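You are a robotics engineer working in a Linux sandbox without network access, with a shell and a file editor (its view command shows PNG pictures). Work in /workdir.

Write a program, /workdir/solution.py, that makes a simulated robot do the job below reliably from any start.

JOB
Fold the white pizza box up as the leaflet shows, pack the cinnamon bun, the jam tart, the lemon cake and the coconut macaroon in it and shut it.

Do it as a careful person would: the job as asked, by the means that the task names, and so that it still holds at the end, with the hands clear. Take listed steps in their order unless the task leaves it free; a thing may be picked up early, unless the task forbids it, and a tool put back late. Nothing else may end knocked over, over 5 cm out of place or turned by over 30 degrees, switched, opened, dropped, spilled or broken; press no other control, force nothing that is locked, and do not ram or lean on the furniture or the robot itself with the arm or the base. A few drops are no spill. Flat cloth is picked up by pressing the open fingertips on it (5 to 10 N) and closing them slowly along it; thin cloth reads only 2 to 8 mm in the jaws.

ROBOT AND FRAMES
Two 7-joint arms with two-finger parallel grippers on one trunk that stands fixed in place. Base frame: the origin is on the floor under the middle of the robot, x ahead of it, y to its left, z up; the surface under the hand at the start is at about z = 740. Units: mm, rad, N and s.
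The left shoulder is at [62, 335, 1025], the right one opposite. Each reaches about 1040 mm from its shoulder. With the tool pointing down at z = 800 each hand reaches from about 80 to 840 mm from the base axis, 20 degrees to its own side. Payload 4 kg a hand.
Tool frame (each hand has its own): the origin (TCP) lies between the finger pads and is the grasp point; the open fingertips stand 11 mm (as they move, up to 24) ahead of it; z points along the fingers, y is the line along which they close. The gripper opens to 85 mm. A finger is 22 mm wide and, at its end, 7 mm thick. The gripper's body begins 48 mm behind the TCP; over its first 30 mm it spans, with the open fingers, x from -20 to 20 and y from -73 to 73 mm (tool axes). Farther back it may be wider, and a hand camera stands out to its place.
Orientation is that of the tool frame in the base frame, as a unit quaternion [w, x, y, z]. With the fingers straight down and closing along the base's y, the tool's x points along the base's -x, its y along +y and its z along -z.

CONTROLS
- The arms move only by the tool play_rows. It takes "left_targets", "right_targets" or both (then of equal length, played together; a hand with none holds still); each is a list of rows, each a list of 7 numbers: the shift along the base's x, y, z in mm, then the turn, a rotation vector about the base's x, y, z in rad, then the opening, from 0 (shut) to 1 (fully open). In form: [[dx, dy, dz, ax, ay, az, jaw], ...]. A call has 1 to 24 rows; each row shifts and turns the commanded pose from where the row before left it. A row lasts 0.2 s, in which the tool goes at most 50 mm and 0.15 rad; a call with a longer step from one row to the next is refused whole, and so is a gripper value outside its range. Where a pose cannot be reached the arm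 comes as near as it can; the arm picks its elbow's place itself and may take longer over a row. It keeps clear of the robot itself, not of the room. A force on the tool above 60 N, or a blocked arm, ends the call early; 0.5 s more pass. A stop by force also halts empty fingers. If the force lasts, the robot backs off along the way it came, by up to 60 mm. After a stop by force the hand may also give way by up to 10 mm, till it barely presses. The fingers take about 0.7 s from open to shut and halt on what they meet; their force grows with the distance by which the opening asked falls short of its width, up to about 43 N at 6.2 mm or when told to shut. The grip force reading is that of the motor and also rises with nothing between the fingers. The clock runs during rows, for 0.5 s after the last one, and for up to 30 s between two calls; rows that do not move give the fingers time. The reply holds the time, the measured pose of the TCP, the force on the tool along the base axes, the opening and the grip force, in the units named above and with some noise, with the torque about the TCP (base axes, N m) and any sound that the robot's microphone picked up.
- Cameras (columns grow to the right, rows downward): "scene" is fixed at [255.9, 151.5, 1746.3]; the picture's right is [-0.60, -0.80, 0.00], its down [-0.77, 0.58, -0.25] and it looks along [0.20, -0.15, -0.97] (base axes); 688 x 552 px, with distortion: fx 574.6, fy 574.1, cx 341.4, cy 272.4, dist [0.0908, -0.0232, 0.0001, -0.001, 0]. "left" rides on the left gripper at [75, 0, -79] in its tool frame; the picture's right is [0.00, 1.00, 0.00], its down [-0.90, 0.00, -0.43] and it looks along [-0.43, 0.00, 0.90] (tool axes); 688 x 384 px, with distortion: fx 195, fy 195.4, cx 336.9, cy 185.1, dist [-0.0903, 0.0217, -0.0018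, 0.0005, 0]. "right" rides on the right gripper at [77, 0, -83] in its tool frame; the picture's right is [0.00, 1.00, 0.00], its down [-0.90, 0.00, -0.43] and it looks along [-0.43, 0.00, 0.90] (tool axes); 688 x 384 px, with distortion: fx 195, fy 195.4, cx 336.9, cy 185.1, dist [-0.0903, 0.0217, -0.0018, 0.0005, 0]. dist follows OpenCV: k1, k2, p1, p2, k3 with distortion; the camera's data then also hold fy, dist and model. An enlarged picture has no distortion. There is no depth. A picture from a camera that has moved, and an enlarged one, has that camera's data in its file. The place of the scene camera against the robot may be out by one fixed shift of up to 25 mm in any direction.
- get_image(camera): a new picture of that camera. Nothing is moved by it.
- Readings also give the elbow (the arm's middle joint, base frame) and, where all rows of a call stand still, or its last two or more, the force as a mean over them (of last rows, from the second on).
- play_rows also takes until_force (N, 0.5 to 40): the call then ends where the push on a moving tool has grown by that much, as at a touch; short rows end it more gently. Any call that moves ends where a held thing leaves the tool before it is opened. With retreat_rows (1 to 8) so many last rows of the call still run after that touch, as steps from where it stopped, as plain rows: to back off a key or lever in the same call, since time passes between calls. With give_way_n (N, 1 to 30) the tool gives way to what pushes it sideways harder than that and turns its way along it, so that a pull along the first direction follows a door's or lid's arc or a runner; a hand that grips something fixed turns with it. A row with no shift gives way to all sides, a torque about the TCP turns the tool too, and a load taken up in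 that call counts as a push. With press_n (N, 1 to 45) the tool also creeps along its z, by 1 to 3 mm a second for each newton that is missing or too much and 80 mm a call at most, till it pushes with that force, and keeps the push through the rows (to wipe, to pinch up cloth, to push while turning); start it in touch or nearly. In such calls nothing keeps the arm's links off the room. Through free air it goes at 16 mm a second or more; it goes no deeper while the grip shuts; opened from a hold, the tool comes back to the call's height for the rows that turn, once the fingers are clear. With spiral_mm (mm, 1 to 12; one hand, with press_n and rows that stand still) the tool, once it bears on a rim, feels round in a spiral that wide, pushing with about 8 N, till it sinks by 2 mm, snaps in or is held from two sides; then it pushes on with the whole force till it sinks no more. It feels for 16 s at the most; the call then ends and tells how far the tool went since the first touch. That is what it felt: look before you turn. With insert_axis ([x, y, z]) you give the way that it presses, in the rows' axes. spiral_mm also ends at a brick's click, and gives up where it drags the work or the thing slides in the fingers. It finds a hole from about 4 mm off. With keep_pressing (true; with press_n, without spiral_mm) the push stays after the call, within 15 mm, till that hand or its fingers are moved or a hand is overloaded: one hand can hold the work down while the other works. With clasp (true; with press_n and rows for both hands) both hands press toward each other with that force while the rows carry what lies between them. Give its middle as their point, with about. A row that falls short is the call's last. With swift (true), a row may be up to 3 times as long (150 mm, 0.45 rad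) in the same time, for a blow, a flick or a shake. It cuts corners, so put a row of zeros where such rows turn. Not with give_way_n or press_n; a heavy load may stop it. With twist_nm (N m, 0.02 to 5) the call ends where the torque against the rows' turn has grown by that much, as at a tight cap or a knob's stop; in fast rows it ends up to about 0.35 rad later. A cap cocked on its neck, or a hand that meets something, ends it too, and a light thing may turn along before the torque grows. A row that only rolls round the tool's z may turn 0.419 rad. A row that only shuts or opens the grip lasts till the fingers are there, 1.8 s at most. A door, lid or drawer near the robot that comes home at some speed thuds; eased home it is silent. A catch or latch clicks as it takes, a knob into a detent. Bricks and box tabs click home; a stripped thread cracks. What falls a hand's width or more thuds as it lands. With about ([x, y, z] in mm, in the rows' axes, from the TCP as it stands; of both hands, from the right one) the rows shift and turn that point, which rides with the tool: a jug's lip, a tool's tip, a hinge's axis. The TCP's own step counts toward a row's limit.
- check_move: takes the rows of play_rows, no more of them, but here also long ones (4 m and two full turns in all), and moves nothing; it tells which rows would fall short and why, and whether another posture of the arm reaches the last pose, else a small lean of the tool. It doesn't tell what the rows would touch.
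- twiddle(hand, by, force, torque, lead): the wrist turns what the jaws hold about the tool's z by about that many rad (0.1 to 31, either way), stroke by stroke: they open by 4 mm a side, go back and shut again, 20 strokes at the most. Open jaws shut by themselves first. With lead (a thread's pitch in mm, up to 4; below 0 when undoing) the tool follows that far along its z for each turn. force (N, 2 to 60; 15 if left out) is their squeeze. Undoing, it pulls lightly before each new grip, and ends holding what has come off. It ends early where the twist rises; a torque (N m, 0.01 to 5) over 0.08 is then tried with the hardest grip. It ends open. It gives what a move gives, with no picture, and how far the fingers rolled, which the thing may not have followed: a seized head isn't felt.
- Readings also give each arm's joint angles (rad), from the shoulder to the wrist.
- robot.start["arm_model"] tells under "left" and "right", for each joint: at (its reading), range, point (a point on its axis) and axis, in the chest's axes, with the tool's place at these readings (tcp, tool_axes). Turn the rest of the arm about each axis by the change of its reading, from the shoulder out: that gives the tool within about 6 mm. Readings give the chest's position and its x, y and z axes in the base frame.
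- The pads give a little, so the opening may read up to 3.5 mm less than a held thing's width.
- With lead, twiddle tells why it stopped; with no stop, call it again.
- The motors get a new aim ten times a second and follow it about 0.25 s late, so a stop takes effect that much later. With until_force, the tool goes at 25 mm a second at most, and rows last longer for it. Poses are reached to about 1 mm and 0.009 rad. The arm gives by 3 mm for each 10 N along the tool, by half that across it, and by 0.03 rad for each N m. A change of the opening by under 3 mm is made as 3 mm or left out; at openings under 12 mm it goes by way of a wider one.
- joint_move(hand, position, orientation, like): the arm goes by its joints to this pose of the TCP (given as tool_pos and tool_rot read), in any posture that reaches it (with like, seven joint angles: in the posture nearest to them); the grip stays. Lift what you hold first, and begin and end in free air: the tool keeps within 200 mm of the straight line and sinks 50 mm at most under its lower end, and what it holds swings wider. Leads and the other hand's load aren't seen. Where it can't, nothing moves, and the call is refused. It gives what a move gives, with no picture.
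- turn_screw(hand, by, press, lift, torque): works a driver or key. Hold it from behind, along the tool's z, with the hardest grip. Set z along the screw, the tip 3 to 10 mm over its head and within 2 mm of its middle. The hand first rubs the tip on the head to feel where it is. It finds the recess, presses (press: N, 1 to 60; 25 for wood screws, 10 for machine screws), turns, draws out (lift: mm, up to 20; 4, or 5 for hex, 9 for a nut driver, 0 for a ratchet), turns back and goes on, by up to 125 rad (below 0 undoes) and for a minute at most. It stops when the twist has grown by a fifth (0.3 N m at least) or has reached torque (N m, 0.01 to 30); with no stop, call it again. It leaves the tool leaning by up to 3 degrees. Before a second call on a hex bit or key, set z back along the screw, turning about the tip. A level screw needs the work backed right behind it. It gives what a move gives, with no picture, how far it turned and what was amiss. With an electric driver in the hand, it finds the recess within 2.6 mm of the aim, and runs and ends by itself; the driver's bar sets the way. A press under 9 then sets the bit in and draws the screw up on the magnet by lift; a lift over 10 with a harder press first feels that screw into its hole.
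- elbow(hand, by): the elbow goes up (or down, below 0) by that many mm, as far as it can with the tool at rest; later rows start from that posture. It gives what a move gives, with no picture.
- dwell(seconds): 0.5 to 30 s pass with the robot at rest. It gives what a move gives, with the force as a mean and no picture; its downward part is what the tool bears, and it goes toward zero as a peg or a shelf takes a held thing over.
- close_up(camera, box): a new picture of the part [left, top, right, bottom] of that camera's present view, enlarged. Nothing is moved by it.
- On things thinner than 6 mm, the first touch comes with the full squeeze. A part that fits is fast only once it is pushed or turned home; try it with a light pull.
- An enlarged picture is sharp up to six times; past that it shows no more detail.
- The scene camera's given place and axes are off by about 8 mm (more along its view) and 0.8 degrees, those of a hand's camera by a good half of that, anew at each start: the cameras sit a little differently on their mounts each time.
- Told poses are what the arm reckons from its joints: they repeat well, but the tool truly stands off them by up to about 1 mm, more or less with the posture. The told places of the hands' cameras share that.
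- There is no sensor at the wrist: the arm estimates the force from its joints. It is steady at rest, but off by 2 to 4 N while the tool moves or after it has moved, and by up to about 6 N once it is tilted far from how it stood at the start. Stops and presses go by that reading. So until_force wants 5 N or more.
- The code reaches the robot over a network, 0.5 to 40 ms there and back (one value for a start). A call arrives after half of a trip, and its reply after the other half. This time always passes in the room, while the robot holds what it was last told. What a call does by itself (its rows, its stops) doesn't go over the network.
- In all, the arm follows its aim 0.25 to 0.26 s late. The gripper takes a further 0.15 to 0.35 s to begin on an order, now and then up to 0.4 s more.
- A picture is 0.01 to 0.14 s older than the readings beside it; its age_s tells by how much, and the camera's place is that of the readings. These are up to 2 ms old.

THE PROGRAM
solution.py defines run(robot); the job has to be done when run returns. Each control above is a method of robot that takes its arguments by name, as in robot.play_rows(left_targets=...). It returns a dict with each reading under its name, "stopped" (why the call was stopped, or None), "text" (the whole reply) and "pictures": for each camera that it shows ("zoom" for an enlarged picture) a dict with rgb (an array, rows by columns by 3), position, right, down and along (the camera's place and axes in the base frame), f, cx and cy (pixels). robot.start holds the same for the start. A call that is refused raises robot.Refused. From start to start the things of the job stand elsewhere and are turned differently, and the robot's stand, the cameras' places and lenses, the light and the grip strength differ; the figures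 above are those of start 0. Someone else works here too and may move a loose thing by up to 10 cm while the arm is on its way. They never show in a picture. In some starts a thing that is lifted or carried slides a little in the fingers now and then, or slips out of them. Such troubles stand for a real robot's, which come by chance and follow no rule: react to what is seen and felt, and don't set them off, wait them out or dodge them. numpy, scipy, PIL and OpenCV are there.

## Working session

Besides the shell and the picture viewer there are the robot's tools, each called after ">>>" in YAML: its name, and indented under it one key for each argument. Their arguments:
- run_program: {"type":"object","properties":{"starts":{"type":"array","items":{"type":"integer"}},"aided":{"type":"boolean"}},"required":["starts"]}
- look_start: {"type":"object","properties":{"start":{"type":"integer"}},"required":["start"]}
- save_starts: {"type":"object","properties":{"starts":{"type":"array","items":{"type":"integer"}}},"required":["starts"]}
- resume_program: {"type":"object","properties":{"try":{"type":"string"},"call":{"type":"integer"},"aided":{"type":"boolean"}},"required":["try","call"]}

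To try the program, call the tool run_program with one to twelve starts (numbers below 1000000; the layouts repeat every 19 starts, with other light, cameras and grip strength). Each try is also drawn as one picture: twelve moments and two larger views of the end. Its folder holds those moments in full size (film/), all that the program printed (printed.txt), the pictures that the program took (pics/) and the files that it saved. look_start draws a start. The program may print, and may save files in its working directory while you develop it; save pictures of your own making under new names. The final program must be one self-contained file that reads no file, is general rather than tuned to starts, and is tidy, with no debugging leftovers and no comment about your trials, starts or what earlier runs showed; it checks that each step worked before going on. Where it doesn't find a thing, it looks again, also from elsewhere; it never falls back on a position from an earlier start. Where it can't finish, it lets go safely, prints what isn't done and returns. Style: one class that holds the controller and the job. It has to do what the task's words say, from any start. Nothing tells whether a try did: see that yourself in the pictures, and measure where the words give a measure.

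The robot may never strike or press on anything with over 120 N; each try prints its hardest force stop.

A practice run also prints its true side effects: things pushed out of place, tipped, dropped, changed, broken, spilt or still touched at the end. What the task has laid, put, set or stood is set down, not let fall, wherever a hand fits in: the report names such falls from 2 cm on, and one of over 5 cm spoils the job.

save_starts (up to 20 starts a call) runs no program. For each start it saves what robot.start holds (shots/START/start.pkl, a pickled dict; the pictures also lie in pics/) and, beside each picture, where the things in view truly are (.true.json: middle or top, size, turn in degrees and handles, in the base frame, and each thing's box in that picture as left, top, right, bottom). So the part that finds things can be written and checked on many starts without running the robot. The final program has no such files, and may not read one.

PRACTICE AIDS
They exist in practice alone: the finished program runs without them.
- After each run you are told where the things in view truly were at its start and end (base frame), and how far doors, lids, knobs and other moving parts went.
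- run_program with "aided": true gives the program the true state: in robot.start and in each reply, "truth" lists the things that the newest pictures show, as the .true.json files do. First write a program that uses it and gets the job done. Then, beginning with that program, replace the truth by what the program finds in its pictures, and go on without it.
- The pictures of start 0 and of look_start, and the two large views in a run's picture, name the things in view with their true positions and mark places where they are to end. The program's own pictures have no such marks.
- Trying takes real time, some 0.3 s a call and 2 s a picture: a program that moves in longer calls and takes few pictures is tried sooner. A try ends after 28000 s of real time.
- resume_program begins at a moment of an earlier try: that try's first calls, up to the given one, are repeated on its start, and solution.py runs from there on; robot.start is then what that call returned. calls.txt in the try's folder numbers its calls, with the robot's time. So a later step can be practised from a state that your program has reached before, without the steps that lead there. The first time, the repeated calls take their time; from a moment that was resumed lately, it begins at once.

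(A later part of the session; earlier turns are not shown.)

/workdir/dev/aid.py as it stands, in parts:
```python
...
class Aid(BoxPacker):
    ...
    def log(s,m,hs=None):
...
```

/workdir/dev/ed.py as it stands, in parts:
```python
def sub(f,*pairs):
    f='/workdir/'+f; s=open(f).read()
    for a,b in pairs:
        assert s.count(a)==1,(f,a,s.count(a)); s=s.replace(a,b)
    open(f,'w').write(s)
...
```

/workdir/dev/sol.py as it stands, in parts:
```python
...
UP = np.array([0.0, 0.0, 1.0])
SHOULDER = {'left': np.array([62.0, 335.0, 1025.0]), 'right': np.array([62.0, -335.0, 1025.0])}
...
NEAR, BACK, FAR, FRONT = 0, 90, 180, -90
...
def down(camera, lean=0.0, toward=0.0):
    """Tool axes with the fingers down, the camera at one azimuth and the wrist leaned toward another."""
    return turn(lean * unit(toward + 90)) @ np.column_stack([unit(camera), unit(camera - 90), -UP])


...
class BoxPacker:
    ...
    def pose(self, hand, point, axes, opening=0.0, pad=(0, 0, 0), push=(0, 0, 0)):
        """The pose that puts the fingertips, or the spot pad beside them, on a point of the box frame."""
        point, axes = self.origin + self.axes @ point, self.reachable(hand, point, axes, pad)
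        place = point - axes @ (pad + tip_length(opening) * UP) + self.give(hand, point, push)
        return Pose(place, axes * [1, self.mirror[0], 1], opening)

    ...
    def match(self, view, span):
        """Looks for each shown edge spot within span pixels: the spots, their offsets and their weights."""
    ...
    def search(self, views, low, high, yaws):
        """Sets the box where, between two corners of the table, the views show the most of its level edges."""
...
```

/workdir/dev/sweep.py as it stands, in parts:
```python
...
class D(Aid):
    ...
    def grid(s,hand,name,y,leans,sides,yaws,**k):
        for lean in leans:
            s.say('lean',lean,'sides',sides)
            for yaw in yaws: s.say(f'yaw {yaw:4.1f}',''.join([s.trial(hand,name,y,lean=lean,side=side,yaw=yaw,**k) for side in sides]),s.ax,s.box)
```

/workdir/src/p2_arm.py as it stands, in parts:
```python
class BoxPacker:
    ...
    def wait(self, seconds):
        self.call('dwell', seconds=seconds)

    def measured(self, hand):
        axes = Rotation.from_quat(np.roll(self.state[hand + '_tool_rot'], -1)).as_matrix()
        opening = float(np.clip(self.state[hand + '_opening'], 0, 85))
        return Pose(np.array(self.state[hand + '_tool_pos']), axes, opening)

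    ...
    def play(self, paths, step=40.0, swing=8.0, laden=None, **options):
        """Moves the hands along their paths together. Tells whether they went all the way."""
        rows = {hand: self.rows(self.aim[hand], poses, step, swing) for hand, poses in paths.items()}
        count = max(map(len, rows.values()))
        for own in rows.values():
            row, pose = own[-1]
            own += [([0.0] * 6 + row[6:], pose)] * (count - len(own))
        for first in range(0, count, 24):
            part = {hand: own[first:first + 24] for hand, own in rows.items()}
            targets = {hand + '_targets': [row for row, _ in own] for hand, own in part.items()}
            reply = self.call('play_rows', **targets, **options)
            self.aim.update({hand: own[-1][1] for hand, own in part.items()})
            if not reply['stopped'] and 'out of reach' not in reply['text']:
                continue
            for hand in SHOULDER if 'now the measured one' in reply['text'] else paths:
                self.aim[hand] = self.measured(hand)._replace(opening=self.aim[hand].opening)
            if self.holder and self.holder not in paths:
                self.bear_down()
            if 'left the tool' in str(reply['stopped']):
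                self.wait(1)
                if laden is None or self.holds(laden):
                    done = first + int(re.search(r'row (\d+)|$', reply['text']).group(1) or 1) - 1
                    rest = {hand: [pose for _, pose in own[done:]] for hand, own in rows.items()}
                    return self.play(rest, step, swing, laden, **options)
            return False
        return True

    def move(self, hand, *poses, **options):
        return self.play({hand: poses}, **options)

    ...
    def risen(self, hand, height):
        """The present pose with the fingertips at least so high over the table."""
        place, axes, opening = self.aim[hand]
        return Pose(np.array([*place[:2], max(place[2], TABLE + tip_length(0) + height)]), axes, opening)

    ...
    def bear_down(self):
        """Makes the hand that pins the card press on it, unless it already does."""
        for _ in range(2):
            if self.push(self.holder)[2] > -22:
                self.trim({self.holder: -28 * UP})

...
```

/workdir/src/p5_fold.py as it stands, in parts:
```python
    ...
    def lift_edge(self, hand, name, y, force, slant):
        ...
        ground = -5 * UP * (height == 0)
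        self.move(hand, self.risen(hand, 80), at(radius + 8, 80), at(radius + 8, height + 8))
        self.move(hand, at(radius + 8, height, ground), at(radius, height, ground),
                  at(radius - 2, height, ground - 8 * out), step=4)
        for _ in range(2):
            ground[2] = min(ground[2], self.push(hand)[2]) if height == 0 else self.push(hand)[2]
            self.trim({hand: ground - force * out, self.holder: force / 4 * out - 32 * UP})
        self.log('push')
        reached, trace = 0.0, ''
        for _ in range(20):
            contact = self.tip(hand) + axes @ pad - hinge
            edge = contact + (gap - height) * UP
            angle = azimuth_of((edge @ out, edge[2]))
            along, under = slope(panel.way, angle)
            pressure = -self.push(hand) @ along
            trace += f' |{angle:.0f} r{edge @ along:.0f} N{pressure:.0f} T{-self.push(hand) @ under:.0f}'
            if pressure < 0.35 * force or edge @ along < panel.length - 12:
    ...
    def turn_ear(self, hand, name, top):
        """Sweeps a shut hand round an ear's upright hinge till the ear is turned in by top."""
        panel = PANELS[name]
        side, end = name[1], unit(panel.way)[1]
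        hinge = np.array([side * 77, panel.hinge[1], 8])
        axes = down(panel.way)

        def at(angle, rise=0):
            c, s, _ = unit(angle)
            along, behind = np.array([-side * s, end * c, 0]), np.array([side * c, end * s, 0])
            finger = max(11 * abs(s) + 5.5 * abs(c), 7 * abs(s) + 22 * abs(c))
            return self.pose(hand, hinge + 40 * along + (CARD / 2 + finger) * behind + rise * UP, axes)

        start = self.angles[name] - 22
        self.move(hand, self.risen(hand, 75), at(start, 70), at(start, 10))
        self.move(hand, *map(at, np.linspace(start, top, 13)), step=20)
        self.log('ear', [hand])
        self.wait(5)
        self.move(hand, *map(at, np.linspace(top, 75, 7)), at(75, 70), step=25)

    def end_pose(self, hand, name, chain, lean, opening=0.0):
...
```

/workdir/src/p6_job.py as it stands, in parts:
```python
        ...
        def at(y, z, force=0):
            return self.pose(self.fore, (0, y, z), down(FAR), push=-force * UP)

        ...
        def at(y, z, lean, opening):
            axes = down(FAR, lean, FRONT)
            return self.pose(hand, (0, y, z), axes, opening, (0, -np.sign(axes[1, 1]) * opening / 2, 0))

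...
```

```bash
cd /workdir && cat src/p6_job.py
```

```text
    # ---------------------------------------------------------------- the leaflet's steps

    def side_needs(self, side):
        """The spaces (x, y, radius) that raising a side needs, and the spots that the hands' wrists have to reach."""
        spaces = [(side * 145, y, 20) for y in (-20, 30)] + [(-185, 5, 20)] * (side < 0)
        return spaces, [(self.aft, side * 140, 0)] * 3

    def tray_needs(self):
        spaces = [(x, y, 20) for x in (-115, 115) for y in (-115, 115)] + [(-150, y, 15) for y in (-140, -60, 60)]
        reaches = [(self.aft, -100, 125), (self.aft, 100, 125), (self.fore, -80, -125), (self.fore, 0, -45),
                   (self.fore, 0, -190)]
        return spaces + [(0, -205, 25), (-60, -185, 20), (60, -185, 20)], reaches

    def latch_needs(self):
        spaces = [(x, y, 20) for x in (-60, 60) for y in (-120, -185)]
        return spaces, [(self.fore, -45, -80)] + [(self.aft, -70, -200)] * 5

    def lid_needs(self):
        spaces = [(140, 200, 15), (-175, 200, 20), (-150, 260, 15), (0, 345, 25), (0, -120, 20), (80, -100, 20),
                  (-80, -100, 20), (-150, -60, 15), (-150, 60, 15)]
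        return spaces, [(self.fore, 0, 20), (self.aft, 0, 330), (self.aft, 0, 82)] + [
            (self.aft, side * 128, 200) for side in (1, -1)] * 3

    def stand_up(self, name, held_at, least, top):
        """Raises a side or a wing and overbends it till it rests at the angle least or more."""
        hand, y = self.aft, held_at + 35
        ears = [ear for ear, panel in PANELS.items() if panel.parent == name]
        for force, slant in EDGE_PUSHES:
            self.hold(self.fore, held_at)
            if self.angles[name] < 18:
                self.inspect(hand, y + 65, FAR)
                self.lift_edge(hand, name, y, force, slant)
            if self.angles[name] >= 18:
                self.bend(hand, name, y, top)
                self.angles.update({ear: min(self.angles[ear], -20.0) for ear in ears})
                self.inspect(hand, y + 50, BACK, name, *ears[-1:], name)
                self.angles.update({ear: self.angles[ears[-1]] for ear in ears})
                if self.angles[name] >= least:
                    return
                if self.angles[name] > 70:
                    top, least = min(top + (least + 3 - self.angles[name]) / 0.6, 168), least - 2
        raise JobFailed(f'a {name[0]} does not stay up')

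    def fold_sides(self):
        """Raises the handier side, draws the box by it to a good place and raises the other one."""
        def trouble(side):
            spot = self.origin + self.axes @ (side * 140, 0, 0)
            span = np.linalg.norm((spot - SHOULDER[self.aft])[:2])
            wound = abs(twist(self.aft, spot, self.axes @ down(BACK)))
            lack = max(self.lack(self.box[None], *space)[0] for space in self.side_needs(side)[0])
            return 4 * lack + abs(span - np.clip(span, 320, 620)) + 2 * max(wound - 150, 0)

        first = min((1, -1), key=trouble)
        self.stand_up(('side', first), -30, 86, 158)
        target = self.best_place([(1, *self.side_needs(-first)), (1, *self.tray_needs()), (0.1, *self.lid_needs())])
        if self.burden is not None:
            self.pull_free(first, target)
        self.slide_box(self.aft, (first * 76.5, 20), BACK, 0, target)
        self.stand_up(('side', -first), -30, 86, 158)
        self.let_go()

    def fold_ears(self):
        for kind, hand, holder, end, least, top in (('back ear', self.aft, self.fore, 1, 87, 171),
                                                    ('front ear', self.fore, self.aft, -1, 78, 157)):
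            for name in ((kind, 1), (kind, -1)):
                for attempt in range(5):
                    self.hold(holder, -30 * end)
                    self.inspect(hand, 70 * end, 90 * end, name, ('side', name[1]))
                    if self.angles[name] >= least - attempt:
                        break
                    self.turn_ear(hand, name, top + 4 * attempt)
                    self.angles[name] = least + 5
                else:
                    raise JobFailed(f'a {kind} does not stay turned in')

    def take_end(self, hand, name, holder, held_at):
        """Lifts the panel at one end of the blank far enough to pinch it, and pinches it."""
        for force, slant in EDGE_PUSHES:
            self.hold(holder, held_at)
            self.inspect(hand, PANELS[name].hinge[1], FAR, *[name] * bool(self.angles[name]))
            if self.angles[name] < 17:
                self.lift_edge(hand, name, PANELS[name].hinge[1], force, slant)
            if self.angles[name] >= 17:
                (self.scoop if self.angles[name] < 48 else self.pinch_from_above)(hand, name)
                if self.holds(hand) and self.state[hand + '_opening'] < 2 * CARD:
                    return
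                self.grip(hand, 36)
        raise JobFailed('an end of the blank cannot be lifted')

    def raise_front(self):
        hand = self.fore
        for _ in range(3):
            self.take_end(hand, 'inner', self.aft, 30)
            if self.haul(hand, *[self.end_pose(hand, 'inner', chain, max(30 - chain / 2, 0))
                                 for chain in range(5, 96, 10)], step=10):
                self.log('hoist', [hand])
                self.wait(4)
                self.move(hand, *[self.end_pose(hand, 'inner', chain, 90 - chain) for chain in (85, 75, 65)], step=10)
                self.grip(hand, 60)
                self.move(hand, self.pose(hand, (0, -135, 115), down(FAR), 60), step=15)
                self.angles.update(front=52.0, inner=12.0)
            self.inspect(hand, -120, FAR, 'front', 'inner', height=150)
            if self.angles['front'] > 12:
                return
        raise JobFailed('the front wall does not come up')

    def crease_inner(self):
        """Pushes the front wall upright and the inner wall over the ears, near the top so that both creases take."""
        def at(y, z, force=0):
            return self.pose(self.fore, (0, y, z), down(FAR), push=-force * UP)

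        def over(angle):
            along, under = slope(FRONT, 90 + angle)
            point = (0, -88, 50.6) + 21 * along + CARD / 2 * under
            return self.pose(self.fore, point, down(FAR), push=-min(angle, 13) * under)

        for _ in range(3):
            self.hold(self.aft, 30)
            outside = self.outline('front', 'inner')[:, 1].min() - 18
            sweep = [(-93 - 52 * c, max(53 * s - 2, 4))
                     for c, s, _ in map(unit, np.linspace(min(self.angles['front'], 55), 55, 3))]
            self.move(self.fore, at(outside, 115), at(outside, sweep[0][1]), step=25)
            self.move(self.fore, *[at(y, z) for y, z in sweep + [(-95, 48)]], step=10)
            for part in ((0, 15, 30), (45, 60), (75, 85)):
                self.move(self.fore, *map(over, part), step=6)
                self.log('over', [self.fore])
            self.move(self.fore, at(-45, 55, 5), at(-43, 45, 5), at(-46, 38, 6), step=6)
            self.log('down', [self.fore])
            self.wait(5)
            self.move(self.fore, at(-46, 58), at(-70, 80), at(-100, 90), at(-130, 110), step=15)
            self.angles.update(front=52.0, top=47.0, inner=25.0)
            self.inspect(self.fore, -120, FAR, 'front', 'inner')
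            if self.angles['front'] + self.angles['top'] + self.angles['inner'] > 95:
                return
        raise JobFailed('the inner wall does not take its crease')

    def roll_inner(self):
        """With one finger against the front wall, hooks the inner wall down with the other and squeezes."""
        hand = self.fore

        def at(y, z, lean, opening):
            axes = down(FAR, lean, FRONT)
            return self.pose(hand, (0, y, z), axes, opening, (0, -np.sign(axes[1, 1]) * opening / 2, 0))

        self.move(hand, *[at(-185, 100, 0, 85)] * 3, at(-150, 60, 55, 85), at(-135, 36, 55, 85), step=30)
        self.move(hand, at(-107, 35, 55, 85), at(-95, 42, 55, 85), at(-82, 44, 55, 85), step=8)
        self.move(hand, *[at(-82, 44, 55, opening) for opening in (77, 69, 61, 53, 46, 46)])
        self.log('hook', [hand])
        path = []
        for dip, height in ((-30, 44), (-15, 41), (0, 38), (15, 35), (30, 32), (45, 32), (55, 29), (63, 26)):
            c, s, _ = unit(dip)
            y, z = 2.7 + 36 * c + 1.5 * s, 57 - 36 * s + 1.5 * c - height
            path.append(at(-82, height - 2, max(0, azimuth_of((y, z))), np.hypot(y, z)))
        for part in (path[:3], path[3:6], path[6:]):
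            self.move(hand, *part, step=3, swing=4.5)
            self.log('roll', [hand])
        self.move(hand, at(-83, 12, 0, 20), step=4)
        self.log('deep', [hand])
        for y, opening in ((-83, 16), (-83, 12), (-82, 8)):
            self.move(hand, *[at(y, 12, 0, opening)] * 3)
        self.log('squeezed', [hand])

    def clamp_front(self):
        """Squeezes the double wall beside its middle. Tells whether its two layers lie together."""
        def at(x, z):
            return self.pose(self.fore, (x, -78.4, z), down(FAR), 24)

        for start, end in ((at(0, 12), at(-45, 13)), (at(-45, 13), at(-45, 24))):
            self.move(self.fore, start, start, start, end, step=10)
            self.grip(self.fore, 6)
            self.log('cage', [self.fore])
            if self.state[self.fore + '_opening'] < 14:
                return True
        return False

    def press_tabs(self):
        """Presses on the top of the clamped double wall till the tabs click into their slots."""
        def at(y, z, force=0):
            return self.pose(self.aft, (45, y, z), down(BACK, 35, BACK), push=-force * UP)

        self.let_go()
        self.move(self.aft, at(-20, 80), at(-84, 70), step=15)
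        clamp = self.aim[self.fore]
        for force, drag in ((15, 0), (25, 0), (32, 0), (38, 10), (42, 20), (45, 30), (47, 40)):
            latched = self.clicks > 0
            dragging = clamp._replace(place=clamp.place + self.give(self.fore, clamp.place, -drag * UP))
            self.play({self.aft: [at(-84, 58, force)], self.fore: [dragging]}, step=3)
            self.log('press')
            if latched:
                break
        self.wait(3)
        self.play({self.aft: [at(-84, 60), at(-84, 70), at(20, 90)], self.fore: [clamp]}, step=15)
        self.move(self.aft, self.pose(self.aft, (0, 200, 150), down(BACK)))

    def fold_front(self):
        """Rolls the front wall over the ears and latches it, then draws the box to a good place for the lid."""
        hand, wall = self.fore, (0, -78.4)
        self.raise_front()
        self.crease_inner()
        sprung = dict(self.angles, front=54.0, top=55.0, inner=50.0)
        upright = dict(self.angles, front=89.5, top=93.0, inner=86.0)
        upright.update({(kind, side): 90.0 for kind in ('side', 'front ear') for side in (1, -1)})
        self.clicks = 0
        for _ in range(4):
            if self.angles['front'] < 68:
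                self.hold(self.aft, 30)
                self.roll_inner()
            else:
                self.slide_box(hand, wall, FAR, 5, self.best_place([(1, *self.latch_needs())]))
                self.straddle(hand, wall, down(FAR))
                self.grip(hand, 5)
            if self.clamp_front():
                self.press_tabs()
            self.grip(hand, 50)
            if self.clicks:
                self.inspect(hand, -60, FAR, states=[upright])
                self.slide_box(hand, wall, FAR, 5, self.best_place([(1, *self.lid_needs())]))
                return
            self.inspect(hand, -60, FAR, 'front', states=[upright, sprung])
        raise JobFailed('the tabs do not click into their slots')

    def hoist_lid(self, up, back_down):
        """Takes the lid by its flap and swings it up and down again, through pairs of lid angle and lean."""
        hand = self.aft
        for _ in range(3):
            self.take_end(hand, 'flap', self.fore, 168)
            self.angles['flap'] = max(self.angles['flap'], 60.0)
            self.hold(self.fore, -20)
            if self.haul(hand, *[self.end_pose(hand, 'flap', *pair) for pair in up], step=20):
                self.log('hoist')
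                self.wait(3)
                if self.haul(hand, *[self.end_pose(hand, 'flap', *pair) for pair in back_down], step=20):
                    return
            self.grip(hand, 40)
            self.inspect(hand, 330, FAR, 'back', 'flap', height=280)
        raise JobFailed('the lid keeps slipping out of the fingers')

    def fold_back(self):
        """Creases the back wall by standing the lid up, lays the lid down again and creases its flap."""
        hand = self.aft
        for _ in range(2):
            self.hoist_lid([(chain, max(30 - chain, 0)) for chain in range(5, 91, 5)],
                           [(chain, 0) for chain in range(85, -1, -5)])
            self.move(hand, self.end_pose(hand, 'flap', 0, -20), step=5)
            self.log('flap')
            self.wait(4)
            self.move(hand, *[self.end_pose(hand, 'flap', 0, 20)] * 2)
            self.angles['flap'] = 70.0
            self.hold(self.fore, 168)
            self.grip(hand, 30)
            self.move(hand, self.pose(hand, (0, 310, 75), down(FAR, 20, BACK), 30), step=20)
            self.angles['flap'] = 62.0
            self.inspect(hand, 280, FAR, 'flap')
            if self.angles['flap'] > 48:
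                return
        raise JobFailed('the flap does not take its crease')

    def lid_pose(self, back, lid, radius):
        """Shut fingers behind the lid, so far from its hinge, with the back wall and the lid at these angles."""
        along, under = slope(BACK, back + lid)
        point = (0, 81.6, CARD / 2) + 49 * slope(BACK, back)[0] + radius * along + under * (0, 9, 3)
        return self.pose(self.aft, point, down(FAR, 20, BACK))

    def fold_lid(self):
        """Folds the wings, raises the lid again and creases its hinge."""
        hand, axes = self.aft, down(FAR, 20, BACK)
        for side in (1, -1):
            self.stand_up(('wing', side), 168, 89, 158)
        for top in (60, 75, 85):
            self.hoist_lid(*[[(chain, max(20 - 0.8 * chain, -30)) for chain in chains]
                             for chains in (range(5, top + 1, 5), range(top, 24, -5))])
            self.grip(hand, 50)
            self.angles['back'] = 12.0
            self.inspect(hand, 280, FAR, 'back', height=210)
            if self.outline('lid')[:, 2].max() < 24:
                continue
            self.move(hand, self.pose(hand, (0, 330, 170), axes), self.pose(hand, (0, 315, 16), axes))
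            self.move(hand, *[self.pose(hand, (0, 85, -25) + 202 * slope(BACK, back)[0], axes)
                              for back in (12, 20, 30, 40, 50, 60)],
                      *[self.lid_pose(back, lid, 140) for back, lid in ((70, 0), (80, 0), (90, 0), (90, 25))], step=20)
            self.log('creased', [hand])
            self.wait(5)
            self.move(hand, *[self.lid_pose(back, 0, 140) for back in (90, 75, 60, 45, 35)],
                      self.pose(hand, (0, 300, 130), axes), self.pose(hand, (0, 300, 220), axes), step=20)
            self.angles.update(back=44.0, lid=8.0)
            self.inspect(hand, 230, FAR, 'back', 'lid', height=250)
            if self.angles['back'] > 25:
                self.let_go()
                self.retire(hand)
                return
        raise JobFailed('the lid does not stay up')

    # ---------------------------------------------------------------- packing

    def way_to(self, point, axes, opening):
        """The left hand's way to a point, over the box's walls and round its raised lid."""
        start = self.tip('left')
        start[2] = max(start[2], 74)
        stops = [start, point]
        line = np.linspace(start, point, 20)
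        if np.any((abs(line[:, 0]) < 150) & (abs(line[:, 1] - 190) < 90) & (line[:, 2] < 225)):
            outer = max(start[0], point[0], key=abs)
            x = outer if abs(outer) > 165 else -165
            stops[1:1] = [(x, *start[1:]), (x, *point[1:])]
        return [self.risen('left', 74)] + [self.pose('left', stop, axes, opening) for stop in stops[1:]]

    def look_down_on(self, place, height, camera, opening):
        """A view from the left camera straight above a place of the base frame."""
        x, y, _ = self.local(place) - 75 * unit(camera)
        self.move('left', *self.way_to((x, y, height), down(camera), opening))
        return self.picture('left')

    def pinpoint(self, pastry, place, least=0.7):
        """Looks closely at the place where a pastry seems to be. Returns its exact place, or None."""
        for _ in range(3):
            near_box = np.abs(self.local(place)[:2]).max() < 90
            view = self.look_down_on(place, 80, FAR if near_box else self.camera_for(pastry), pastry.width + 12)
            guess, (place, score) = place, self.spot_pastry(self.zoomed(view, place), pastry, place, 35)
            self.seen(pastry, place, score, 'close')
            if score < least:
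                return None
            if np.linalg.norm(place - guess) < 14:
                break
        return place

    def find_pastry(self, pastry, near):
        """Looks for a pastry from above a likely place, then from elsewhere."""
        packed = [self.pastries[other] for other in PASTRIES[:PASTRIES.index(pastry)]]
        shun = []
        for x, y in (near[:2] + (30, 0), (540, 240), (680, 200), self.box[:2] + (30, 0), (420, 200), (560, 60),
                     near[:2], self.box[:2] - (60, 0)):
            middle = np.array([x, y, TABLE])
            view = self.look_down_on(middle, 235, FAR, 85)
            for other in PASTRIES[PASTRIES.index(pastry) + 1:]:
                place, score = self.spot_pastry(view, other, middle, 260)
                if score > 0.62:
                    self.pastries[other] = place
            place, score = self.spot_pastry(view, pastry, middle, 260, packed + shun)
            self.seen(pastry, place, score, 'wide')
            if score > 0.45:
                exact = self.pinpoint(pastry, place)
                if exact is not None:
                    return exact
                shun = shun[-2:] + [place]
        raise JobFailed(f'the {pastry.name} is not to be seen')

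    @staticmethod
    def camera_for(pastry):
        """The camera's azimuth with which the jaws lie along the box's diagonal at a pastry's place."""
        return 225 if np.prod(pastry.place) > 0 else 135

    def grip_axes(self, pastry, spot):
        """The tool axes with which the open fingers best clear the box and the other pastries."""
        others = [self.local(place)[:2] for other, place in self.pastries.items() if other != pastry]
        half = pastry.width / 2 + 6

        def clearance(camera):
            across, along = unit(camera)[:2], unit(camera + 90)[:2]
            tips, knuckles = (np.array([spot[:2] + x * across + side * y * along for x in (-10, 0, 10)
                                        for side in (1, -1) for y in (half, half + thickness)])
                              for thickness in (14, 26))
            beyond = np.abs(knuckles).max(1) - 78
            gaps = [np.min(beyond if np.abs(spot[:2]).max() > 78 else -beyond) - 3]
            gaps += [np.linalg.norm(tips - other, axis=1).min() - 25 for other in others]
            return sum(min(gap, 6) for gap in gaps) - 0.01 * abs(camera - self.camera_for(pastry))

        return down(max(range(90, 271, 15), key=clearance))

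    def carries(self, pastry):
        """Whether the left hand has the pastry. In doubt it squeezes a little more to feel it."""
        self.wait(0.5)
        if self.state['left_finger_force'] < 1.3:
            self.grip('left', pastry.width - 9)
            self.wait(1)
        return self.state['left_finger_force'] >= 1.3

    def pick(self, pastry, place):
        """Feels down to what a pastry stands on and takes it gently. Tells whether it is in the fingers."""
        hand, spot = 'left', self.local(place)
        axes, wide, tight = self.grip_axes(pastry, spot), pastry.width + 12, pastry.width - 6

        def at(z, opening):
            return self.pose(hand, (*spot[:2], z), axes, opening)

        self.move(hand, at(80, wide), at(58, wide), step=25)
        now, score = self.spot_pastry(self.zoomed(self.picture(hand), place), pastry, place, 25)
        self.seen(pastry, now, score, 'hover')
        if score < 0.45 or np.linalg.norm(now - place) > 14:
            return False
        self.move(hand, at(-4, wide), step=4, until_force=6)
        ground = self.tip(hand)[2]
        self.log('touch', [hand])
        if ground > 16:
            return False
        low = at(max(ground, 0) + 2, tight)
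        self.move(hand, *[low._replace(opening=opening) for opening in (wide, tight + 9, tight + 4, tight) for _ in range(3)])
        self.log('grip ' + pastry.name, [hand])
        self.move(hand, at(ground + 10, tight), step=4)
        if self.carries(pastry):
            return True
        self.grip(hand, wide)
        return False

    def lower(self, spot, axes):
        """Lowers the left hand's pastry at a spot. Tells whether nothing was in the way."""
        def at(z):
            return self.pose('left', (*spot[:2], z), axes, self.aim['left'].opening)

        clear = self.move('left', at(70), at(24), step=10, until_force=10)
        if clear:
            self.move('left', at(CARD + 1), step=2.5, until_force=5)
        return clear

    def set_down(self, pastry, source):
        """Carries the held pastry to its place, or else back to its source. Tells whether it got to its place."""
        hand, axes = 'left', down(self.camera_for(pastry))

        def carry_to(spot):
            self.move(hand, *self.way_to((*spot[:2], 74), axes, self.aim[hand].opening), step=25, swing=6)
            return self.carries(pastry)

        if not carry_to(pastry.place):
            return False
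        self.settle([self.picture(hand)])
        arrived = self.lower(pastry.place, axes)
        if not arrived and carry_to(self.local(source)):
            self.lower(self.local(source), axes)
        self.log('placed', [hand])
        x, y, z = self.tip(hand)
        self.move(hand, *[self.pose(hand, (x, y, z + 1), axes, pastry.width + 5)] * 6)
        self.move(hand, self.risen(hand, 74), step=15)
        return arrived

    def pack(self, pastry, near):
        """Puts one pastry in its place. Returns where it was found."""
        to_come = np.array([other.place for other in PASTRIES[PASTRIES.index(pastry) + 1:]]).reshape(-1, 2)
        found, now = [], None
        for _ in range(6):
            found.append(self.find_pastry(pastry, near) if now is None else now)
            arrived = self.pick(pastry, found[-1]) and self.set_down(pastry, found[-1])
            near, now = self.measured('left').place, None
            if arrived:
                now = self.pinpoint(pastry, self.origin + self.axes @ (*pastry.place, 22), least=0.55)
            if now is not None:
                self.pastries[pastry], spot = now, self.local(now)[:2]
                if np.abs(spot).max() < 40 and np.all(np.linalg.norm(to_come - spot, axis=1) > 49):
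                    return found[0]
        raise JobFailed(f'the {pastry.name} does not get into its place')

    def pack_all(self):
        self.retire('right')
        near = np.array([510.0, 240.0])
        for pastry in PASTRIES:
            near = self.pack(pastry, near)

    # ---------------------------------------------------------------- shutting

    def close_lid(self, tuck):
        """One hand swings the lid over and presses it home while the other tucks the flap in, so deep."""
        fore, aft = self.fore, self.aft

        def finger(y, z, lean):
            return self.pose(fore, (0, y, z), down(FRONT, lean, FRONT), pad=(-11, 0, 0))

        def astride(gap, lean=None, opening=None):
            along, under = slope(FRONT, gap)
            point = (0, 81.6, 50.5) + 70 * along - CARD / 2 * under
            _, y, z = point - (0, 84, 27)
            axes = down(FAR, azimuth_of((-y, z)) if lean is None else lean, BACK)
            opening = min(85, np.hypot(y, z)) if opening is None else opening
            return self.pose(aft, point, axes, opening, (0, -np.sign(axes[1, 1]) * opening / 2, 0))

        self.move(fore, finger(-105, 90, 35), finger(-105, 38, 35), finger(-83, 38, 35), step=25)
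        self.move(aft, *[self.pose(aft, (0, 300, z), down(FAR, 20, BACK)) for z in (230, 110)])
        self.move(aft, *[self.lid_pose(*stage) for stage in (
            (35, 0, 140), (45, 5, 135), (55, 8, 125), (70, 5, 120), (80, 5, 120), (90, 5, 120), (90, 15, 115))],
            step=20)
        if self.move(aft, *[self.lid_pose(90, *stage) for stage in ((30, 100), (45, 85), (66, 72))], until_force=20):
            self.log('push')
            self.move(aft, *[astride(24, 20, opening) for opening in np.linspace(0, 85, 12)], astride(24), step=10)
            self.move(fore, finger(-110, 38, 35), finger(-112, 72, 8), step=15)
            self.move(fore, finger(-95, 70, 8), finger(-82, 63, 8), finger(tuck - 82, 57, 8), step=5)
            self.log('tuck')
            entered = self.move(aft, astride(18), astride(11), step=4, until_force=20)
            self.log('in')
            self.move(fore, finger(-100, 60, 8), finger(-150, 90, 8), step=15)
            if entered:
                self.move(aft, astride(5), astride(0), step=4, until_force=20)
                self.log('down', [aft])
                self.wait(6)
        here = self.aim[aft]
        self.move(aft, *[here._replace(place=here.place + self.axes @ away)
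                         for away in ((0, 10, 5), (0, 60, 80), (0, 160, 150))], step=12)
        self.retire(aft)

    def shut(self):
        self.retire(self.aft)
        self.inspect(self.fore, -60, FAR, 'back')
        for tuck in (15, 19, 17):
            self.close_lid(tuck)
            states = [dict(self.angles, back=back, lid=lid, flap=flap)
                      for back, lid, flap in ((88.0, 92.0, 88.0), (85.0, 75.0, 70.0), (55.0, 50.0, 64.0))]
            self.wait(10)
            self.inspect(self.fore, -110, FAR, 'lid', 'back', height=170, states=states)
            if abs(self.angles['back'] + self.angles['lid'] - 180) < 5:
                self.retire(self.fore)
                self.log('end', [])
                return
        raise JobFailed('the lid does not stay shut')

    # ---------------------------------------------------------------- the job

    def back_out(self):
        """Lets go of everything and lifts both hands."""
        self.let_go()
        for hand in SHOULDER:
            if self.holds(hand):
                self.grip(hand, min(self.state[hand + '_opening'] + 25, 85))
        self.play({hand: [self.risen(hand, 240)] for hand in SHOULDER}, step=20)

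    def work(self):
        steps = {'find the blank': self.survey, 'raise the sides': self.fold_sides, 'turn the ears in': self.fold_ears,
                 'latch the front wall': self.fold_front, 'crease the back wall and the flap': self.fold_back,
                 'fold the wings and raise the lid': self.fold_lid, 'pack the pastries': self.pack_all,
                 'shut the box': self.shut}
        for number, step in enumerate(steps.values()):
            try:
                step()
            except (JobFailed, self.robot.Refused) as trouble:
                self.back_out()
                print(f'Stopped: {trouble}. Not done: {", ".join(list(steps)[number:])}.')
                return
        print('The box is folded, packed and shut.')


def run(robot):
    BoxPacker(robot).work()
```

```bash
cd /workdir && grep -n -B3 -A6 '! 209' runs/048_start45/log.txt | cut -c1-400; sed -n 205,213p runs/048_start45/calls.txt | cut -c1-300; grep -h '   !' runs/04[5-8]_*/log.txt | sed -E 's/^ *! [0-9]+ //' | cut -c1-200 | sed -E 's/[0-9.]+/N/g' | sort | uniq -c | sort -rn | head -30
```

```text
47-201 see hold 0.87 mv2  err(-0.1,-1.0,-0.3) 
48-204 hold l[  2.2 -30.1   6.4] P[  0   0 -28] box(0.1,0.9,0.3) nS91 nFE-38 nBE-38
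49-207 see fold_ears 0.87 mv1 nBE=-39 nS=91 err(-0.3,0.3,-0.0) 
50:   ! 209 play_rows ['stages', 'fold_ears', 'turn_ear'] ['stopped in row 12 (left hand): the force on the tool passed its limit at 60 N (the readings are from after the stop); the commanded pose is now the measured one']
51-210 ear r[33.4 90.5  7.8] P[ 2  0 -1] box(-15.7,-21.7,6.1) nBE56
52-216 see hold 0.82 mv31  err(0.4,-0.0,-0.2) nBE+33
53-219 hold l[  1.2 -30.6   6.3] P[  2  -2 -28] box(-0.5,-0.0,0.1) nBE59
54-222 see fold_ears 0.87 mv1 nBE=59 nS=91 err(-0.2,0.3,0.0) 
55-224 ear r[49.5 42.4  8.9] P[ 4 -2 -2] box(0.2,-0.3,-0.0) nS88 nBE162
56-229 see fold_ears 0.86 mv0 nBE=95 nS=87 err(-0.3,0.3,0.0) 
205 321.0 s play_rows
206 321.3 s get_image
207 321.6 s get_image
208 325.2 s play_rows
209 328.0 s play_rows
210 329.4 s play_rows
211 334.9 s dwell
212 337.8 s play_rows
213 339.7 s play_rows
     72 play_rows ['pack_all', 'pack', 'pick'] ["stopped in row N (left hand): the force on the tool changed by as much as was asked; the commanded pose now lies on the row's line, as far along as the tool g
     17 play_rows ['stages', 'fold_front', 'press_tabs'] ['heard: click, click']
     16 play_rows ['pack_all', 'pack', 'pick'] ['stopped in row N (left hand): the held thing left the tool; the commanded pose is now the measured one']
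     11 play_rows ['stages', 'fold_front', 'roll_inner'] ['stopped in row N (left hand): the held thing left the tool; the commanded pose is now the measured one']
      6 play_rows ['pack', 'pick', 'haul'] ['stopped in row N (left hand): the held thing left the tool; the commanded pose is now the measured one']
      4 play_rows ['stages', 'survey', 'calibrate'] ['left hand out of reach, approached as far as the arm can: row N (row N: joint N, N at its end (N is at the shoulder); short by N mm and N rad)']
      4 play_rows ['pack', 'set_down', 'lower'] ["stopped in row N (left hand): the force on the tool changed by as much as was asked; the commanded pose now lies on the row's line, as far along as the tool g
      2 play_rows ['stages', 'fold_front', 'roll_inner'] ['stopped in row N (right hand): the held thing left the tool; the commanded pose is now the measured one']
      2 play_rows ['pack', 'set_down', 'haul'] ['stopped in row N (left hand): the held thing left the tool; the commanded pose is now the measured one']
      2 play_rows ['pack', 'pick'] ['stopped in row N (left hand): the held thing left the tool; the commanded pose is now the measured one']
      1 play_rows ['stages', 'fold_front', 'roll_inner'] ['heard: click, click']
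      1 play_rows ['stages', 'fold_front', 'press_tabs'] ['stopped in row N (left hand): the held thing left the tool; the commanded pose is now the measured one']
      1 play_rows ['stages', 'fold_ears', 'turn_ear'] ['stopped in row N (left hand): the force on the tool passed its limit at N N (the readings are from after the stop); the commanded pose is now the meas
      1 play_rows ['pack', 'set_down', 'haul'] ["stopped in row N (left hand): the force on the tool changed by as much as was asked; the commanded pose now lies on the row's line, as far along as the tool go
      1 play_rows ['pack', 'find_pastry', 'look_down_on'] ['stopped in row N (left hand): the held thing left the tool; the commanded pose is now the measured one']
      1 play_rows ['pack', 'find_pastry', 'look_down_on'] ['heard: thud']
      1 play_rows ['fold_sides', 'stand_up', 'hold'] ["left hand out of reach, approached as far as the arm can: row N (row N: the arm would meet the robot's body; short by N mm and N rad)"]
      1 play_rows ['fold_front', 'roll_inner'] ['stopped in row N (left hand): the held thing left the tool; the commanded pose is now the measured one']
      1 play_rows ['fold_front', 'raise_front', 'grip'] ['stopped in row N (right hand): the force on the tool passed its limit at N N (the readings are from after the stop); the commanded pose is now the me
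      1 play_rows ['fold_front', 'press_tabs', 'press_tabs'] ['heard: click, click']
      1 dwell ['run', 'stages', 'fold_front', 'press_tabs', 'wait'] ['heard: click, click']
```

```bash
cd /workdir && cat src/p3_eye.py
```

```text
    # ---------------------------------------------------------------- cameras

    def picture(self, hand, part=None):
        """A view from the hand's camera once the arm has come to rest, or a close-up of a part of it."""
        time.sleep(0.3)
        if part:
            picture = self.call('close_up', camera=hand, box=part)['pictures']['zoom']
        else:
            picture = self.call('get_image', camera=hand)['pictures'][hand]
        return self.view_of(hand, picture, {each: self.measured(each) for each in SHOULDER})

    def zoomed(self, view, point):
        """A close-up of the surroundings of a point in a view just taken."""
        middle = self.project(view, point).clip((110, 80), np.array(view['rgb'].shape[1::-1]) - (110, 80))
        return self.picture(view['hand'], [int(edge) for edge in (*middle - (110, 80), *middle + (110, 80))])

    @staticmethod
    def view_of(hand, picture, tools):
        """A picture with what is needed to measure in it; balls stand for the hands that hide things."""
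        balls = []
        for each, (place, axes, opening) in tools.items():
            half, tip = opening / 2, tip_length(opening)
            finger = ((half + 4, 6, 14), (half + 8, 26, 16), (half + 17, 49, 20), (half / 2 + 12, 70, 24),
                      (half / 2 + 38, 70, 22), (52, 89, 20))
            own = [(0, side * y, tip - back, radius) for y, back, radius in finger for side in (1, -1)]
            if each != hand:
                own += [(0, 0, z, 54) for z in range(-90, -340, -40)] + [(80, 0, -100, 32)]
            balls += [(place + axes @ ball[:3], ball[3]) for ball in own]
        rgb = cv2.GaussianBlur(picture['rgb'].astype(np.float32), (0, 0), 0.7)
        frame = np.column_stack([picture[axis] for axis in ('right', 'down', 'along')])
        return {'dist': np.zeros(5), 'fy': picture['f'], **picture,
                'hand': hand, 'tool': tools[hand][1], 'balls': balls, 'rgb': rgb, 'frame': frame}

    def camera(self, view):
        """Place and axes of a view's camera, corrected for how it sits on its mount."""
        shift, spin = self.mount[view['hand']].reshape(2, 3) @ view['tool'].T
        return view['position'] + shift, turn(spin) @ view['frame']

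    def project(self, view, points):
        place, frame = self.camera(view)
        seen = (points - place) @ frame
        depth = np.maximum(seen[..., 2], 0.3 * np.linalg.norm(seen, axis=-1))
        x, y = seen[..., 0] / depth, seen[..., 1] / depth
        k1, k2, p1, p2, k3 = view['dist']
        r2 = x * x + y * y
        scale = 1 + r2 * (k1 + r2 * (k2 + r2 * k3))
        return np.stack([view['cx'] + view['f'] * (x * scale + 2 * p1 * x * y + p2 * (r2 + 2 * x * x)),
                         view['cy'] + view['fy'] * (y * scale + 2 * p2 * x * y + p1 * (r2 + 2 * y * y))], -1)

    def in_sight(self, view, points):
        """Which points lie in the picture and are hidden by neither hand."""
        place, frame = self.camera(view)
        pixels = self.project(view, points)
        distance = np.linalg.norm(points - place, axis=-1)
        ray = (points - place) / distance[..., None]
        shown = (ray @ frame[:, 2] > 0.35) & (pixels > 4).all(-1)
        shown &= (pixels < np.array(view['rgb'].shape[1::-1]) - 5).all(-1)
        for middle, radius in view['balls']:
            along = ray @ (middle - place)
            shown &= (along < 0) | (along > distance) | (np.sum((middle - place) ** 2) - along ** 2 > radius ** 2)
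        return shown

    def panel_places(self):
        """Rotations and shifts that take the panels from the flat blank to the base frame."""
        rotations, shifts = map(np.array, zip(*folded(self.angles).values()))
        return self.axes @ rotations, self.origin + shifts @ self.axes.T

    def outline(self, *names):
        """The corners of panels, in the box frame."""
        places = folded(self.angles)
        return np.array([places[name][0] @ (x, y, CARD / 2) + places[name][1]
                         for name in names for x, y in PANELS[name].outline])

    def edges(self, view):
        """The edge spots on the faces turned to the camera, their outward directions and normals, and which show."""
        rotations, shifts = self.panel_places()
        own = rotations[EDGE_PANEL]
        points = np.einsum('nij,nj->ni', own, EDGE_PLACE) + shifts[EDGE_PANEL]
        outs, normals = np.einsum('nij,nj->ni', own, EDGE_OUT), own[:, :, 2]
        sight = (view['position'] - points) / np.linalg.norm(view['position'] - points, axis=1, keepdims=True)
        facing = np.sum(normals * sight, 1)
        bent = np.sum(normals * rotations[EDGE_MATE, :, 2], 1) < 0.8
        plain = (EDGE_MATE == EDGE_PANEL) | bent & ~(EDGE_CREASE & (facing > 0))
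        plain &= abs(np.sum(np.cross(normals, outs) * sight, 1)) < 0.95
        return points + CARD / 2 * np.sign(facing)[:, None] * normals, outs, normals, plain

    def edges_shown(self, view):
        """The edge spots that a view should show, and how."""
        points, outs, normals, plain = self.edges(view)
        eye = self.camera(view)[0]
        numbers = np.flatnonzero(self.in_sight(view, points) & plain)
        for number, (panel, rotation, shift) in enumerate(zip(PANELS.values(), *self.panel_places())):
            start = (points[numbers] - shift) @ rotation - UP * CARD / 2
            end = (eye - shift) @ rotation - UP * CARD / 2
            part = start[:, 2] / (start[:, 2] - end[2] + 1e-9)
            crossing = inside(panel.outline, start + (end - start) * part[:, None])
            numbers = numbers[~(crossing & (part > 0) & (part < 1) & (EDGE_PANEL[numbers] != number))]
        points, outs, normals = points[numbers], outs[numbers], normals[numbers]
        pixels = self.project(view, points)
        along = self.project(view, points + np.cross(normals, outs)) - pixels
        across = along[:, ::-1] * [1, -1] / (np.linalg.norm(along, axis=1, keepdims=True) + 1e-9)
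        across *= np.sign(np.sum((self.project(view, points + outs) - pixels) * across, 1, keepdims=True))
        sight = eye - points
        cut = ~EDGE_CREASE[numbers]
        fluted = cut & (view['f'] * CARD * np.sum(outs * sight, 1) > 1.2 * np.sum(sight ** 2, 1))
        return Edges(numbers, pixels, along, across, fluted, fluted | cut & (normals[:, 2] > 0.95))

    @staticmethod
    def steps(view, edges, span):
        """Offsets across each edge, and by what share of its brightness the picture changes at each."""
        offsets = np.arange(-span - 1, span + 1.1, 0.5)
        line = edges.pixels[:, None] + offsets[:, None] * edges.across[:, None]
        along = edges.along * np.where(edges.fluted, 2, 0.7)[:, None]
        beside = np.array([sample(view['rgb'], line + aside * along[:, None]) for aside in range(-3, 4)])
        profile = np.where(edges.fluted[:, None], np.sort(beside[..., 2], 0)[:2].mean(0), beside[..., 0].mean(0))
        light = ndimage.maximum_filter1d(profile, 9, axis=1)[:, 2:-2]
        fall = (profile[:, :-4] - profile[:, 4:]) / (light + 20)
        return offsets[2:-2], np.where(edges.darkens[:, None], fall, abs(fall))

    def match(self, view, span):
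        """Looks for each shown edge spot within span pixels: the spots, their offsets and their weights."""
        edges = self.edges_shown(view)
        if not len(edges.numbers):
            return edges, np.zeros(0), np.zeros(0)
        offsets, fall = self.steps(view, edges, span)
        best = np.argmax(fall * (1 - 0.5 * (offsets / span) ** 2), 1).clip(1, len(offsets) - 2)
        around = (best[:, None] + np.arange(-3, 4)).clip(0, len(offsets) - 1)
        peak = np.take_along_axis(fall, around, 1)
        share = np.maximum(peak - 0.6 * peak.max(1, keepdims=True), 1e-9)
        offset = np.sum(share * offsets[around], 1) / share.sum(1)
        return edges, offset, np.clip(peak[:, 3] / 0.05 - 0.8, 0, 1) * (abs(offset) < span - 0.6)

    def agreement(self, view):
        """For each edge spot that a view should show, how well it does, from 0 to 1."""
        _, offset, weight = self.match(view, 3)
        return weight * np.clip(2.2 - abs(offset), 0, 1)

    def fit(self, views, loose=(), mounts=False, spans=(10, 6, 4, 3)):
        """Fits the box's place, its bent or loose creases and maybe the camera mounts to the edges in the views."""
        hands = list(SHOULDER) if mounts else []
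        creases = [name for name, angle in self.angles.items() if abs(angle) > 3 or name in loose]
        first = np.concatenate([self.box, [self.angles[name] for name in creases], *[self.mount[h] for h in hands]])
        leeway = np.array([3, 3, 1] + [3 if name in loose else 0.4 for name in creases]
                          + ([4] * 3 + [0.6] * 3) * len(hands))

        def take(values):
            self.box = values[:3].copy()
            self.angles.update(zip(creases, values[3:]))
            self.mount.update(zip(hands, values[3 + len(creases):].reshape(-1, 6).copy()))

        def misses(values):
            take(values)
            return np.concatenate([
                np.sum((self.project(view, self.edges(view)[0][edges.numbers]) - edges.pixels) * edges.across, 1)
                - offset for view, (edges, offset, _) in zip(views, matches)])

        values = first.copy()
        for span in spans:
            matches = [self.match(view, span) for view in views]
            weight = np.concatenate([match[2] for match in matches])
            miss = misses(values)
            slopes = np.column_stack([(misses(values + nudge) - miss) / 1e-4 for nudge in 1e-4 * np.eye(len(values))])
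            weight *= abs(slopes).max(1, initial=0) < 100
            change = np.zeros(len(values))
            for width in np.geomspace(span, 1.0, 8):
                trust = weight / (1 + ((miss + slopes @ change) / width) ** 2) ** 2
                change = np.linalg.solve((slopes.T * trust) @ slopes + np.diag(leeway ** -2.0),
                                         (first - values) / leeway ** 2 - (slopes.T * trust) @ miss)
            values = values + change
            take(values)

    def search(self, views, low, high, yaws):
        """Sets the box where, between two corners of the table, the views show the most of its level edges."""
        self.box = np.zeros(3)
        points, outs, normals, plain = self.edges({'position': 1e4 * UP})
        along = np.cross(outs, normals)
        level = (abs(along[:, 2]) < 0.2) & plain
        level &= EDGE_CREASE | (np.arange(len(level)) % 2 == 0)
        ground, rim = (level & (abs(points[:, 2] - TABLE - height) < 5) for height in (CARD, 50))
        layers = []
        for height, power, chosen, ways in ((CARD, 1, ground & ~EDGE_CREASE & (normals[:, 2] > 0.95), -outs),
                                            (CARD, 2, ground & EDGE_CREASE, np.cross(along, UP)),
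                                            (50, 2, rim, np.cross(along, UP))):
            if chosen.any():
                field = self.edge_field(views, level_grid(np.subtract(low, 340), np.add(high, 340), 2, height), power)
                layers.append((field, power, points[chosen, :2] @ (1, 1j), ways[chosen, :2] @ (1, 1j)))
        rows, columns = (np.subtract(high, low) // 4).astype(int)
        best = -np.inf
        for yaw in yaws:
            spin = np.exp(1j * np.radians(yaw))
            score = np.zeros((rows, columns), np.complex64)
            for field, power, spots, ways in layers:
                for cell, way in zip((spots * spin / 4 + 85.5 + 85.5j).tolist(), (ways * spin).conj().tolist()):
                    i, j = int(cell.real), int(cell.imag)
                    score += way ** power * field[i:i + rows, j:j + columns]
            if score.real.max() > best:
                best = score.real.max()
                self.box = np.array([*(low + 4.0 * np.array(np.unravel_index(score.real.argmax(), score.shape))), yaw])

    def edge_field(self, views, grid, power):
        """Where the views show edges on a level grid: the way to the brighter side, as a complex number's power."""
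        field, count = 0, 0
        for view in views:
            shown = self.in_sight(view, grid[::2, ::2])
            shade = cv2.GaussianBlur(np.log(sample(view['rgb'], self.project(view, grid))[..., 0] + 20), (0, 0), 1)
            rise = np.gradient(shade, axis=0) + 1j * np.gradient(shade, axis=1)
            rise = np.exp(1j * power * np.angle(rise)) * np.clip(abs(rise) / 0.04 - 0.6, 0, 1)
            rise = cv2.GaussianBlur(np.dstack([rise.real, rise.imag]), (0, 0), 1.5)[::2, ::2] @ (1, 1j)
            field, count = field + rise * shown, count + shown
        return (field / np.maximum(count, 1)).astype(np.complex64)

    def chart(self, views):
        """Maps how far each spot of the table is from its edge and from other things, and what lies on the blank."""
        grid = level_grid(CHART_LOW, CHART_HIGH, CHART_PITCH, 0)
        covered = np.any([inside(panel.outline, (grid - self.origin) @ self.axes) for panel in PANELS.values()], 0)
        bare, seen, plain = np.zeros((3, *covered.shape), bool)
        for view in views:
            ray = view['position'] - grid
            shown = self.in_sight(view, grid) & (ray[..., 2] > 0.45 * np.linalg.norm(ray, axis=-1))
            card = shown & ndimage.binary_erosion(covered, iterations=3)
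            if card.sum() > 100:
                colour = np.log(sample(cv2.GaussianBlur(view['rgb'], (0, 0), 1.2), self.project(view, grid)) + 5)
                red, green, blue = np.moveaxis(colour - np.median(colour[card], 0), -1, 0)
                bare |= shown & (2 * green - red - blue > 0.09) & (green - red > 0.01) & (green > -1.2)
                plain |= shown & (red > -1.6) & (np.hypot(red - green, green - blue) < 0.4)
                seen |= shown & (red > -1.6)
        bare = ndimage.binary_closing(ndimage.binary_opening(bare, iterations=2), iterations=2)
        labels = ndimage.label(bare)[0]
        around = ndimage.binary_dilation(covered, iterations=4)
        bare = np.isin(labels, np.flatnonzero(np.bincount(labels[around & bare]) > 40))
        table = np.zeros(bare.shape, np.uint8)
        cv2.fillConvexPoly(table, cv2.convexHull(np.argwhere(bare)[:, ::-1].astype(np.int32)), 1)
        free = ndimage.binary_closing(bare | covered, iterations=3) & (table > 0)
        labels = ndimage.label(ndimage.binary_opening(seen & ~plain & (table > 0), iterations=2))[0]
        things = (labels > 0) & (np.bincount(labels.ravel())[labels] > 300)
        if (things & around).any():
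            distance = CHART_PITCH * ndimage.distance_transform_edt(~(things & around))
            free &= distance > 35
            distance[ndimage.binary_dilation(around, iterations=2) | ~ndimage.binary_erosion(things, iterations=4)] += 1e3
            self.burden = grid[np.unravel_index(distance.argmin(), distance.shape)]
        self.room = CHART_PITCH * (ndimage.distance_transform_edt(free) - ndimage.distance_transform_edt(~free))
```

```bash
cd /workdir && cat > /tmp/e.py <<'E'
import sys; sys.path.insert(0,'dev')
from ed import *
sub('src/p2_arm.py',
("""            for hand in SHOULDER if 'now the measured one' in reply['text'] else paths:
                self.aim[hand] = self.measured(hand)._replace(opening=self.aim[hand].opening)
            if self.holder and self.holder not in paths:
                self.bear_down()
""","""            pinning = self.aim.get(self.holder)
            for hand in SHOULDER if 'now the measured one' in reply['text'] else paths:
                self.aim[hand] = self.measured(hand)._replace(opening=self.aim[hand].opening)
            if self.holder and self.holder not in paths:
                self.move(self.holder, pinning, step=6)
                self.bear_down()
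"""))
sub('src/p5_fold.py',
("""        self.move(hand, self.risen(hand, 75), at(start, 70), at(start, 10))
        self.move(hand, *map(at, np.linspace(start, top, 13)), step=20)
        self.log('ear', [hand])
        self.wait(5)
        self.move(hand, *map(at, np.linspace(top, 75, 7)), at(75, 70), step=25)
""","""        behind_ear = self.move(hand, self.risen(hand, 75), at(start, 70), at(start, 10))
        if behind_ear and self.move(hand, *map(at, np.linspace(start, top, 13)), step=20):
            self.log('ear')
            self.wait(5)
            self.move(hand, *map(at, np.linspace(top, 75, 7)), at(75, 70), step=25)
"""))
sub('src/p6_job.py',
("""            for part in ((0, 15, 30), (45, 60), (75, 85)):
                self.move(self.fore, *map(over, part), step=6)
                self.log('over', [self.fore])
""","""            self.move(self.fore, *map(over, (0, 15, 30, 45, 60, 75, 85)), step=6)
            self.log('over', [self.fore])
"""))
E
python3 /tmp/e.py
cat > dev/fin.py <<'E'
import re,glob
t=''.join(open(f).read() for f in sorted(glob.glob('/workdir/src/p[0-6]*.py')))
t=t.replace("reached, trace = 0.0, ''","reached = 0.0")
t=''.join(l for l in t.splitlines(True) if not re.match(r'\s*(self\.(log|say|seen)\(|trace \+=)',l))
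assert not re.search(r'self\.(log|say|seen)\b|trace',t)
open('/workdir/dev/final.py','w').write(t)
for i,l in enumerate(t.split('\n'),1):
    if len(l)>120: print('long',i,l)
print(len(t.split('\n')),'lines')
E
python3 dev/fin.py; python3 -m pyflakes dev/final.py; python3 -m pycodestyle --max-line-length=120 dev/final.py | head
```

```text
long 588             distance[ndimage.binary_dilation(around, iterations=2) | ~ndimage.binary_erosion(things, iterations=4)] += 1e3
long 928         above, pinning = (self.pose(self.aft, (x, y, z), down(FAR), push=-force * UP) for z, force in ((130, 0), (2, 14)))
long 1314         self.move(hand, *[low._replace(opening=opening) for opening in (wide, tight + 9, tight + 4, tight) for _ in range(3)])
1449 lines
python3.13: No module named pyflakes
python3.13: No module named pycodestyle
```

```bash
cd /workdir && cat > /tmp/e.py <<'E'
import sys; sys.path.insert(0,'dev')
from ed import *
sub('src/p3_eye.py',
("""            distance[ndimage.binary_dilation(around, iterations=2) | ~ndimage.binary_erosion(things, iterations=4)] += 1e3
            self.burden = grid[np.unravel_index(distance.argmin(), distance.shape)]
""","""            unfit = ndimage.binary_dilation(around, iterations=2) | ~ndimage.binary_erosion(things, iterations=4)
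            self.burden = grid[np.unravel_index(np.argmin(distance + 1e3 * unfit), distance.shape)]
"""))
sub('src/p5_fold.py',
("""        above, pinning = (self.pose(self.aft, (x, y, z), down(FAR), push=-force * UP) for z, force in ((130, 0), (2, 14)))
        self.move(self.aft, self.risen(self.aft, 130), above)
        self.move(self.aft, pinning, step=12)
""","""        above = self.pose(self.aft, (x, y, 130), down(FAR))
        self.move(self.aft, self.risen(self.aft, 130), above)
        self.move(self.aft, self.pose(self.aft, (x, y, 2), down(FAR), push=-14 * UP), step=12)
"""))
sub('src/p6_job.py',
("""        self.move(hand, *[low._replace(opening=opening) for opening in (wide, tight + 9, tight + 4, tight) for _ in range(3)])
""","""        self.move(hand, *[low._replace(opening=each) for each in np.repeat((wide, tight + 9, tight + 4, tight), 3)])
"""))
E
python3 /tmp/e.py; python3 dev/fin.py; bash dev/mk.sh | tail -3
```

```text
1449 lines
real 18 sim 753.0000000000015 529 133
```

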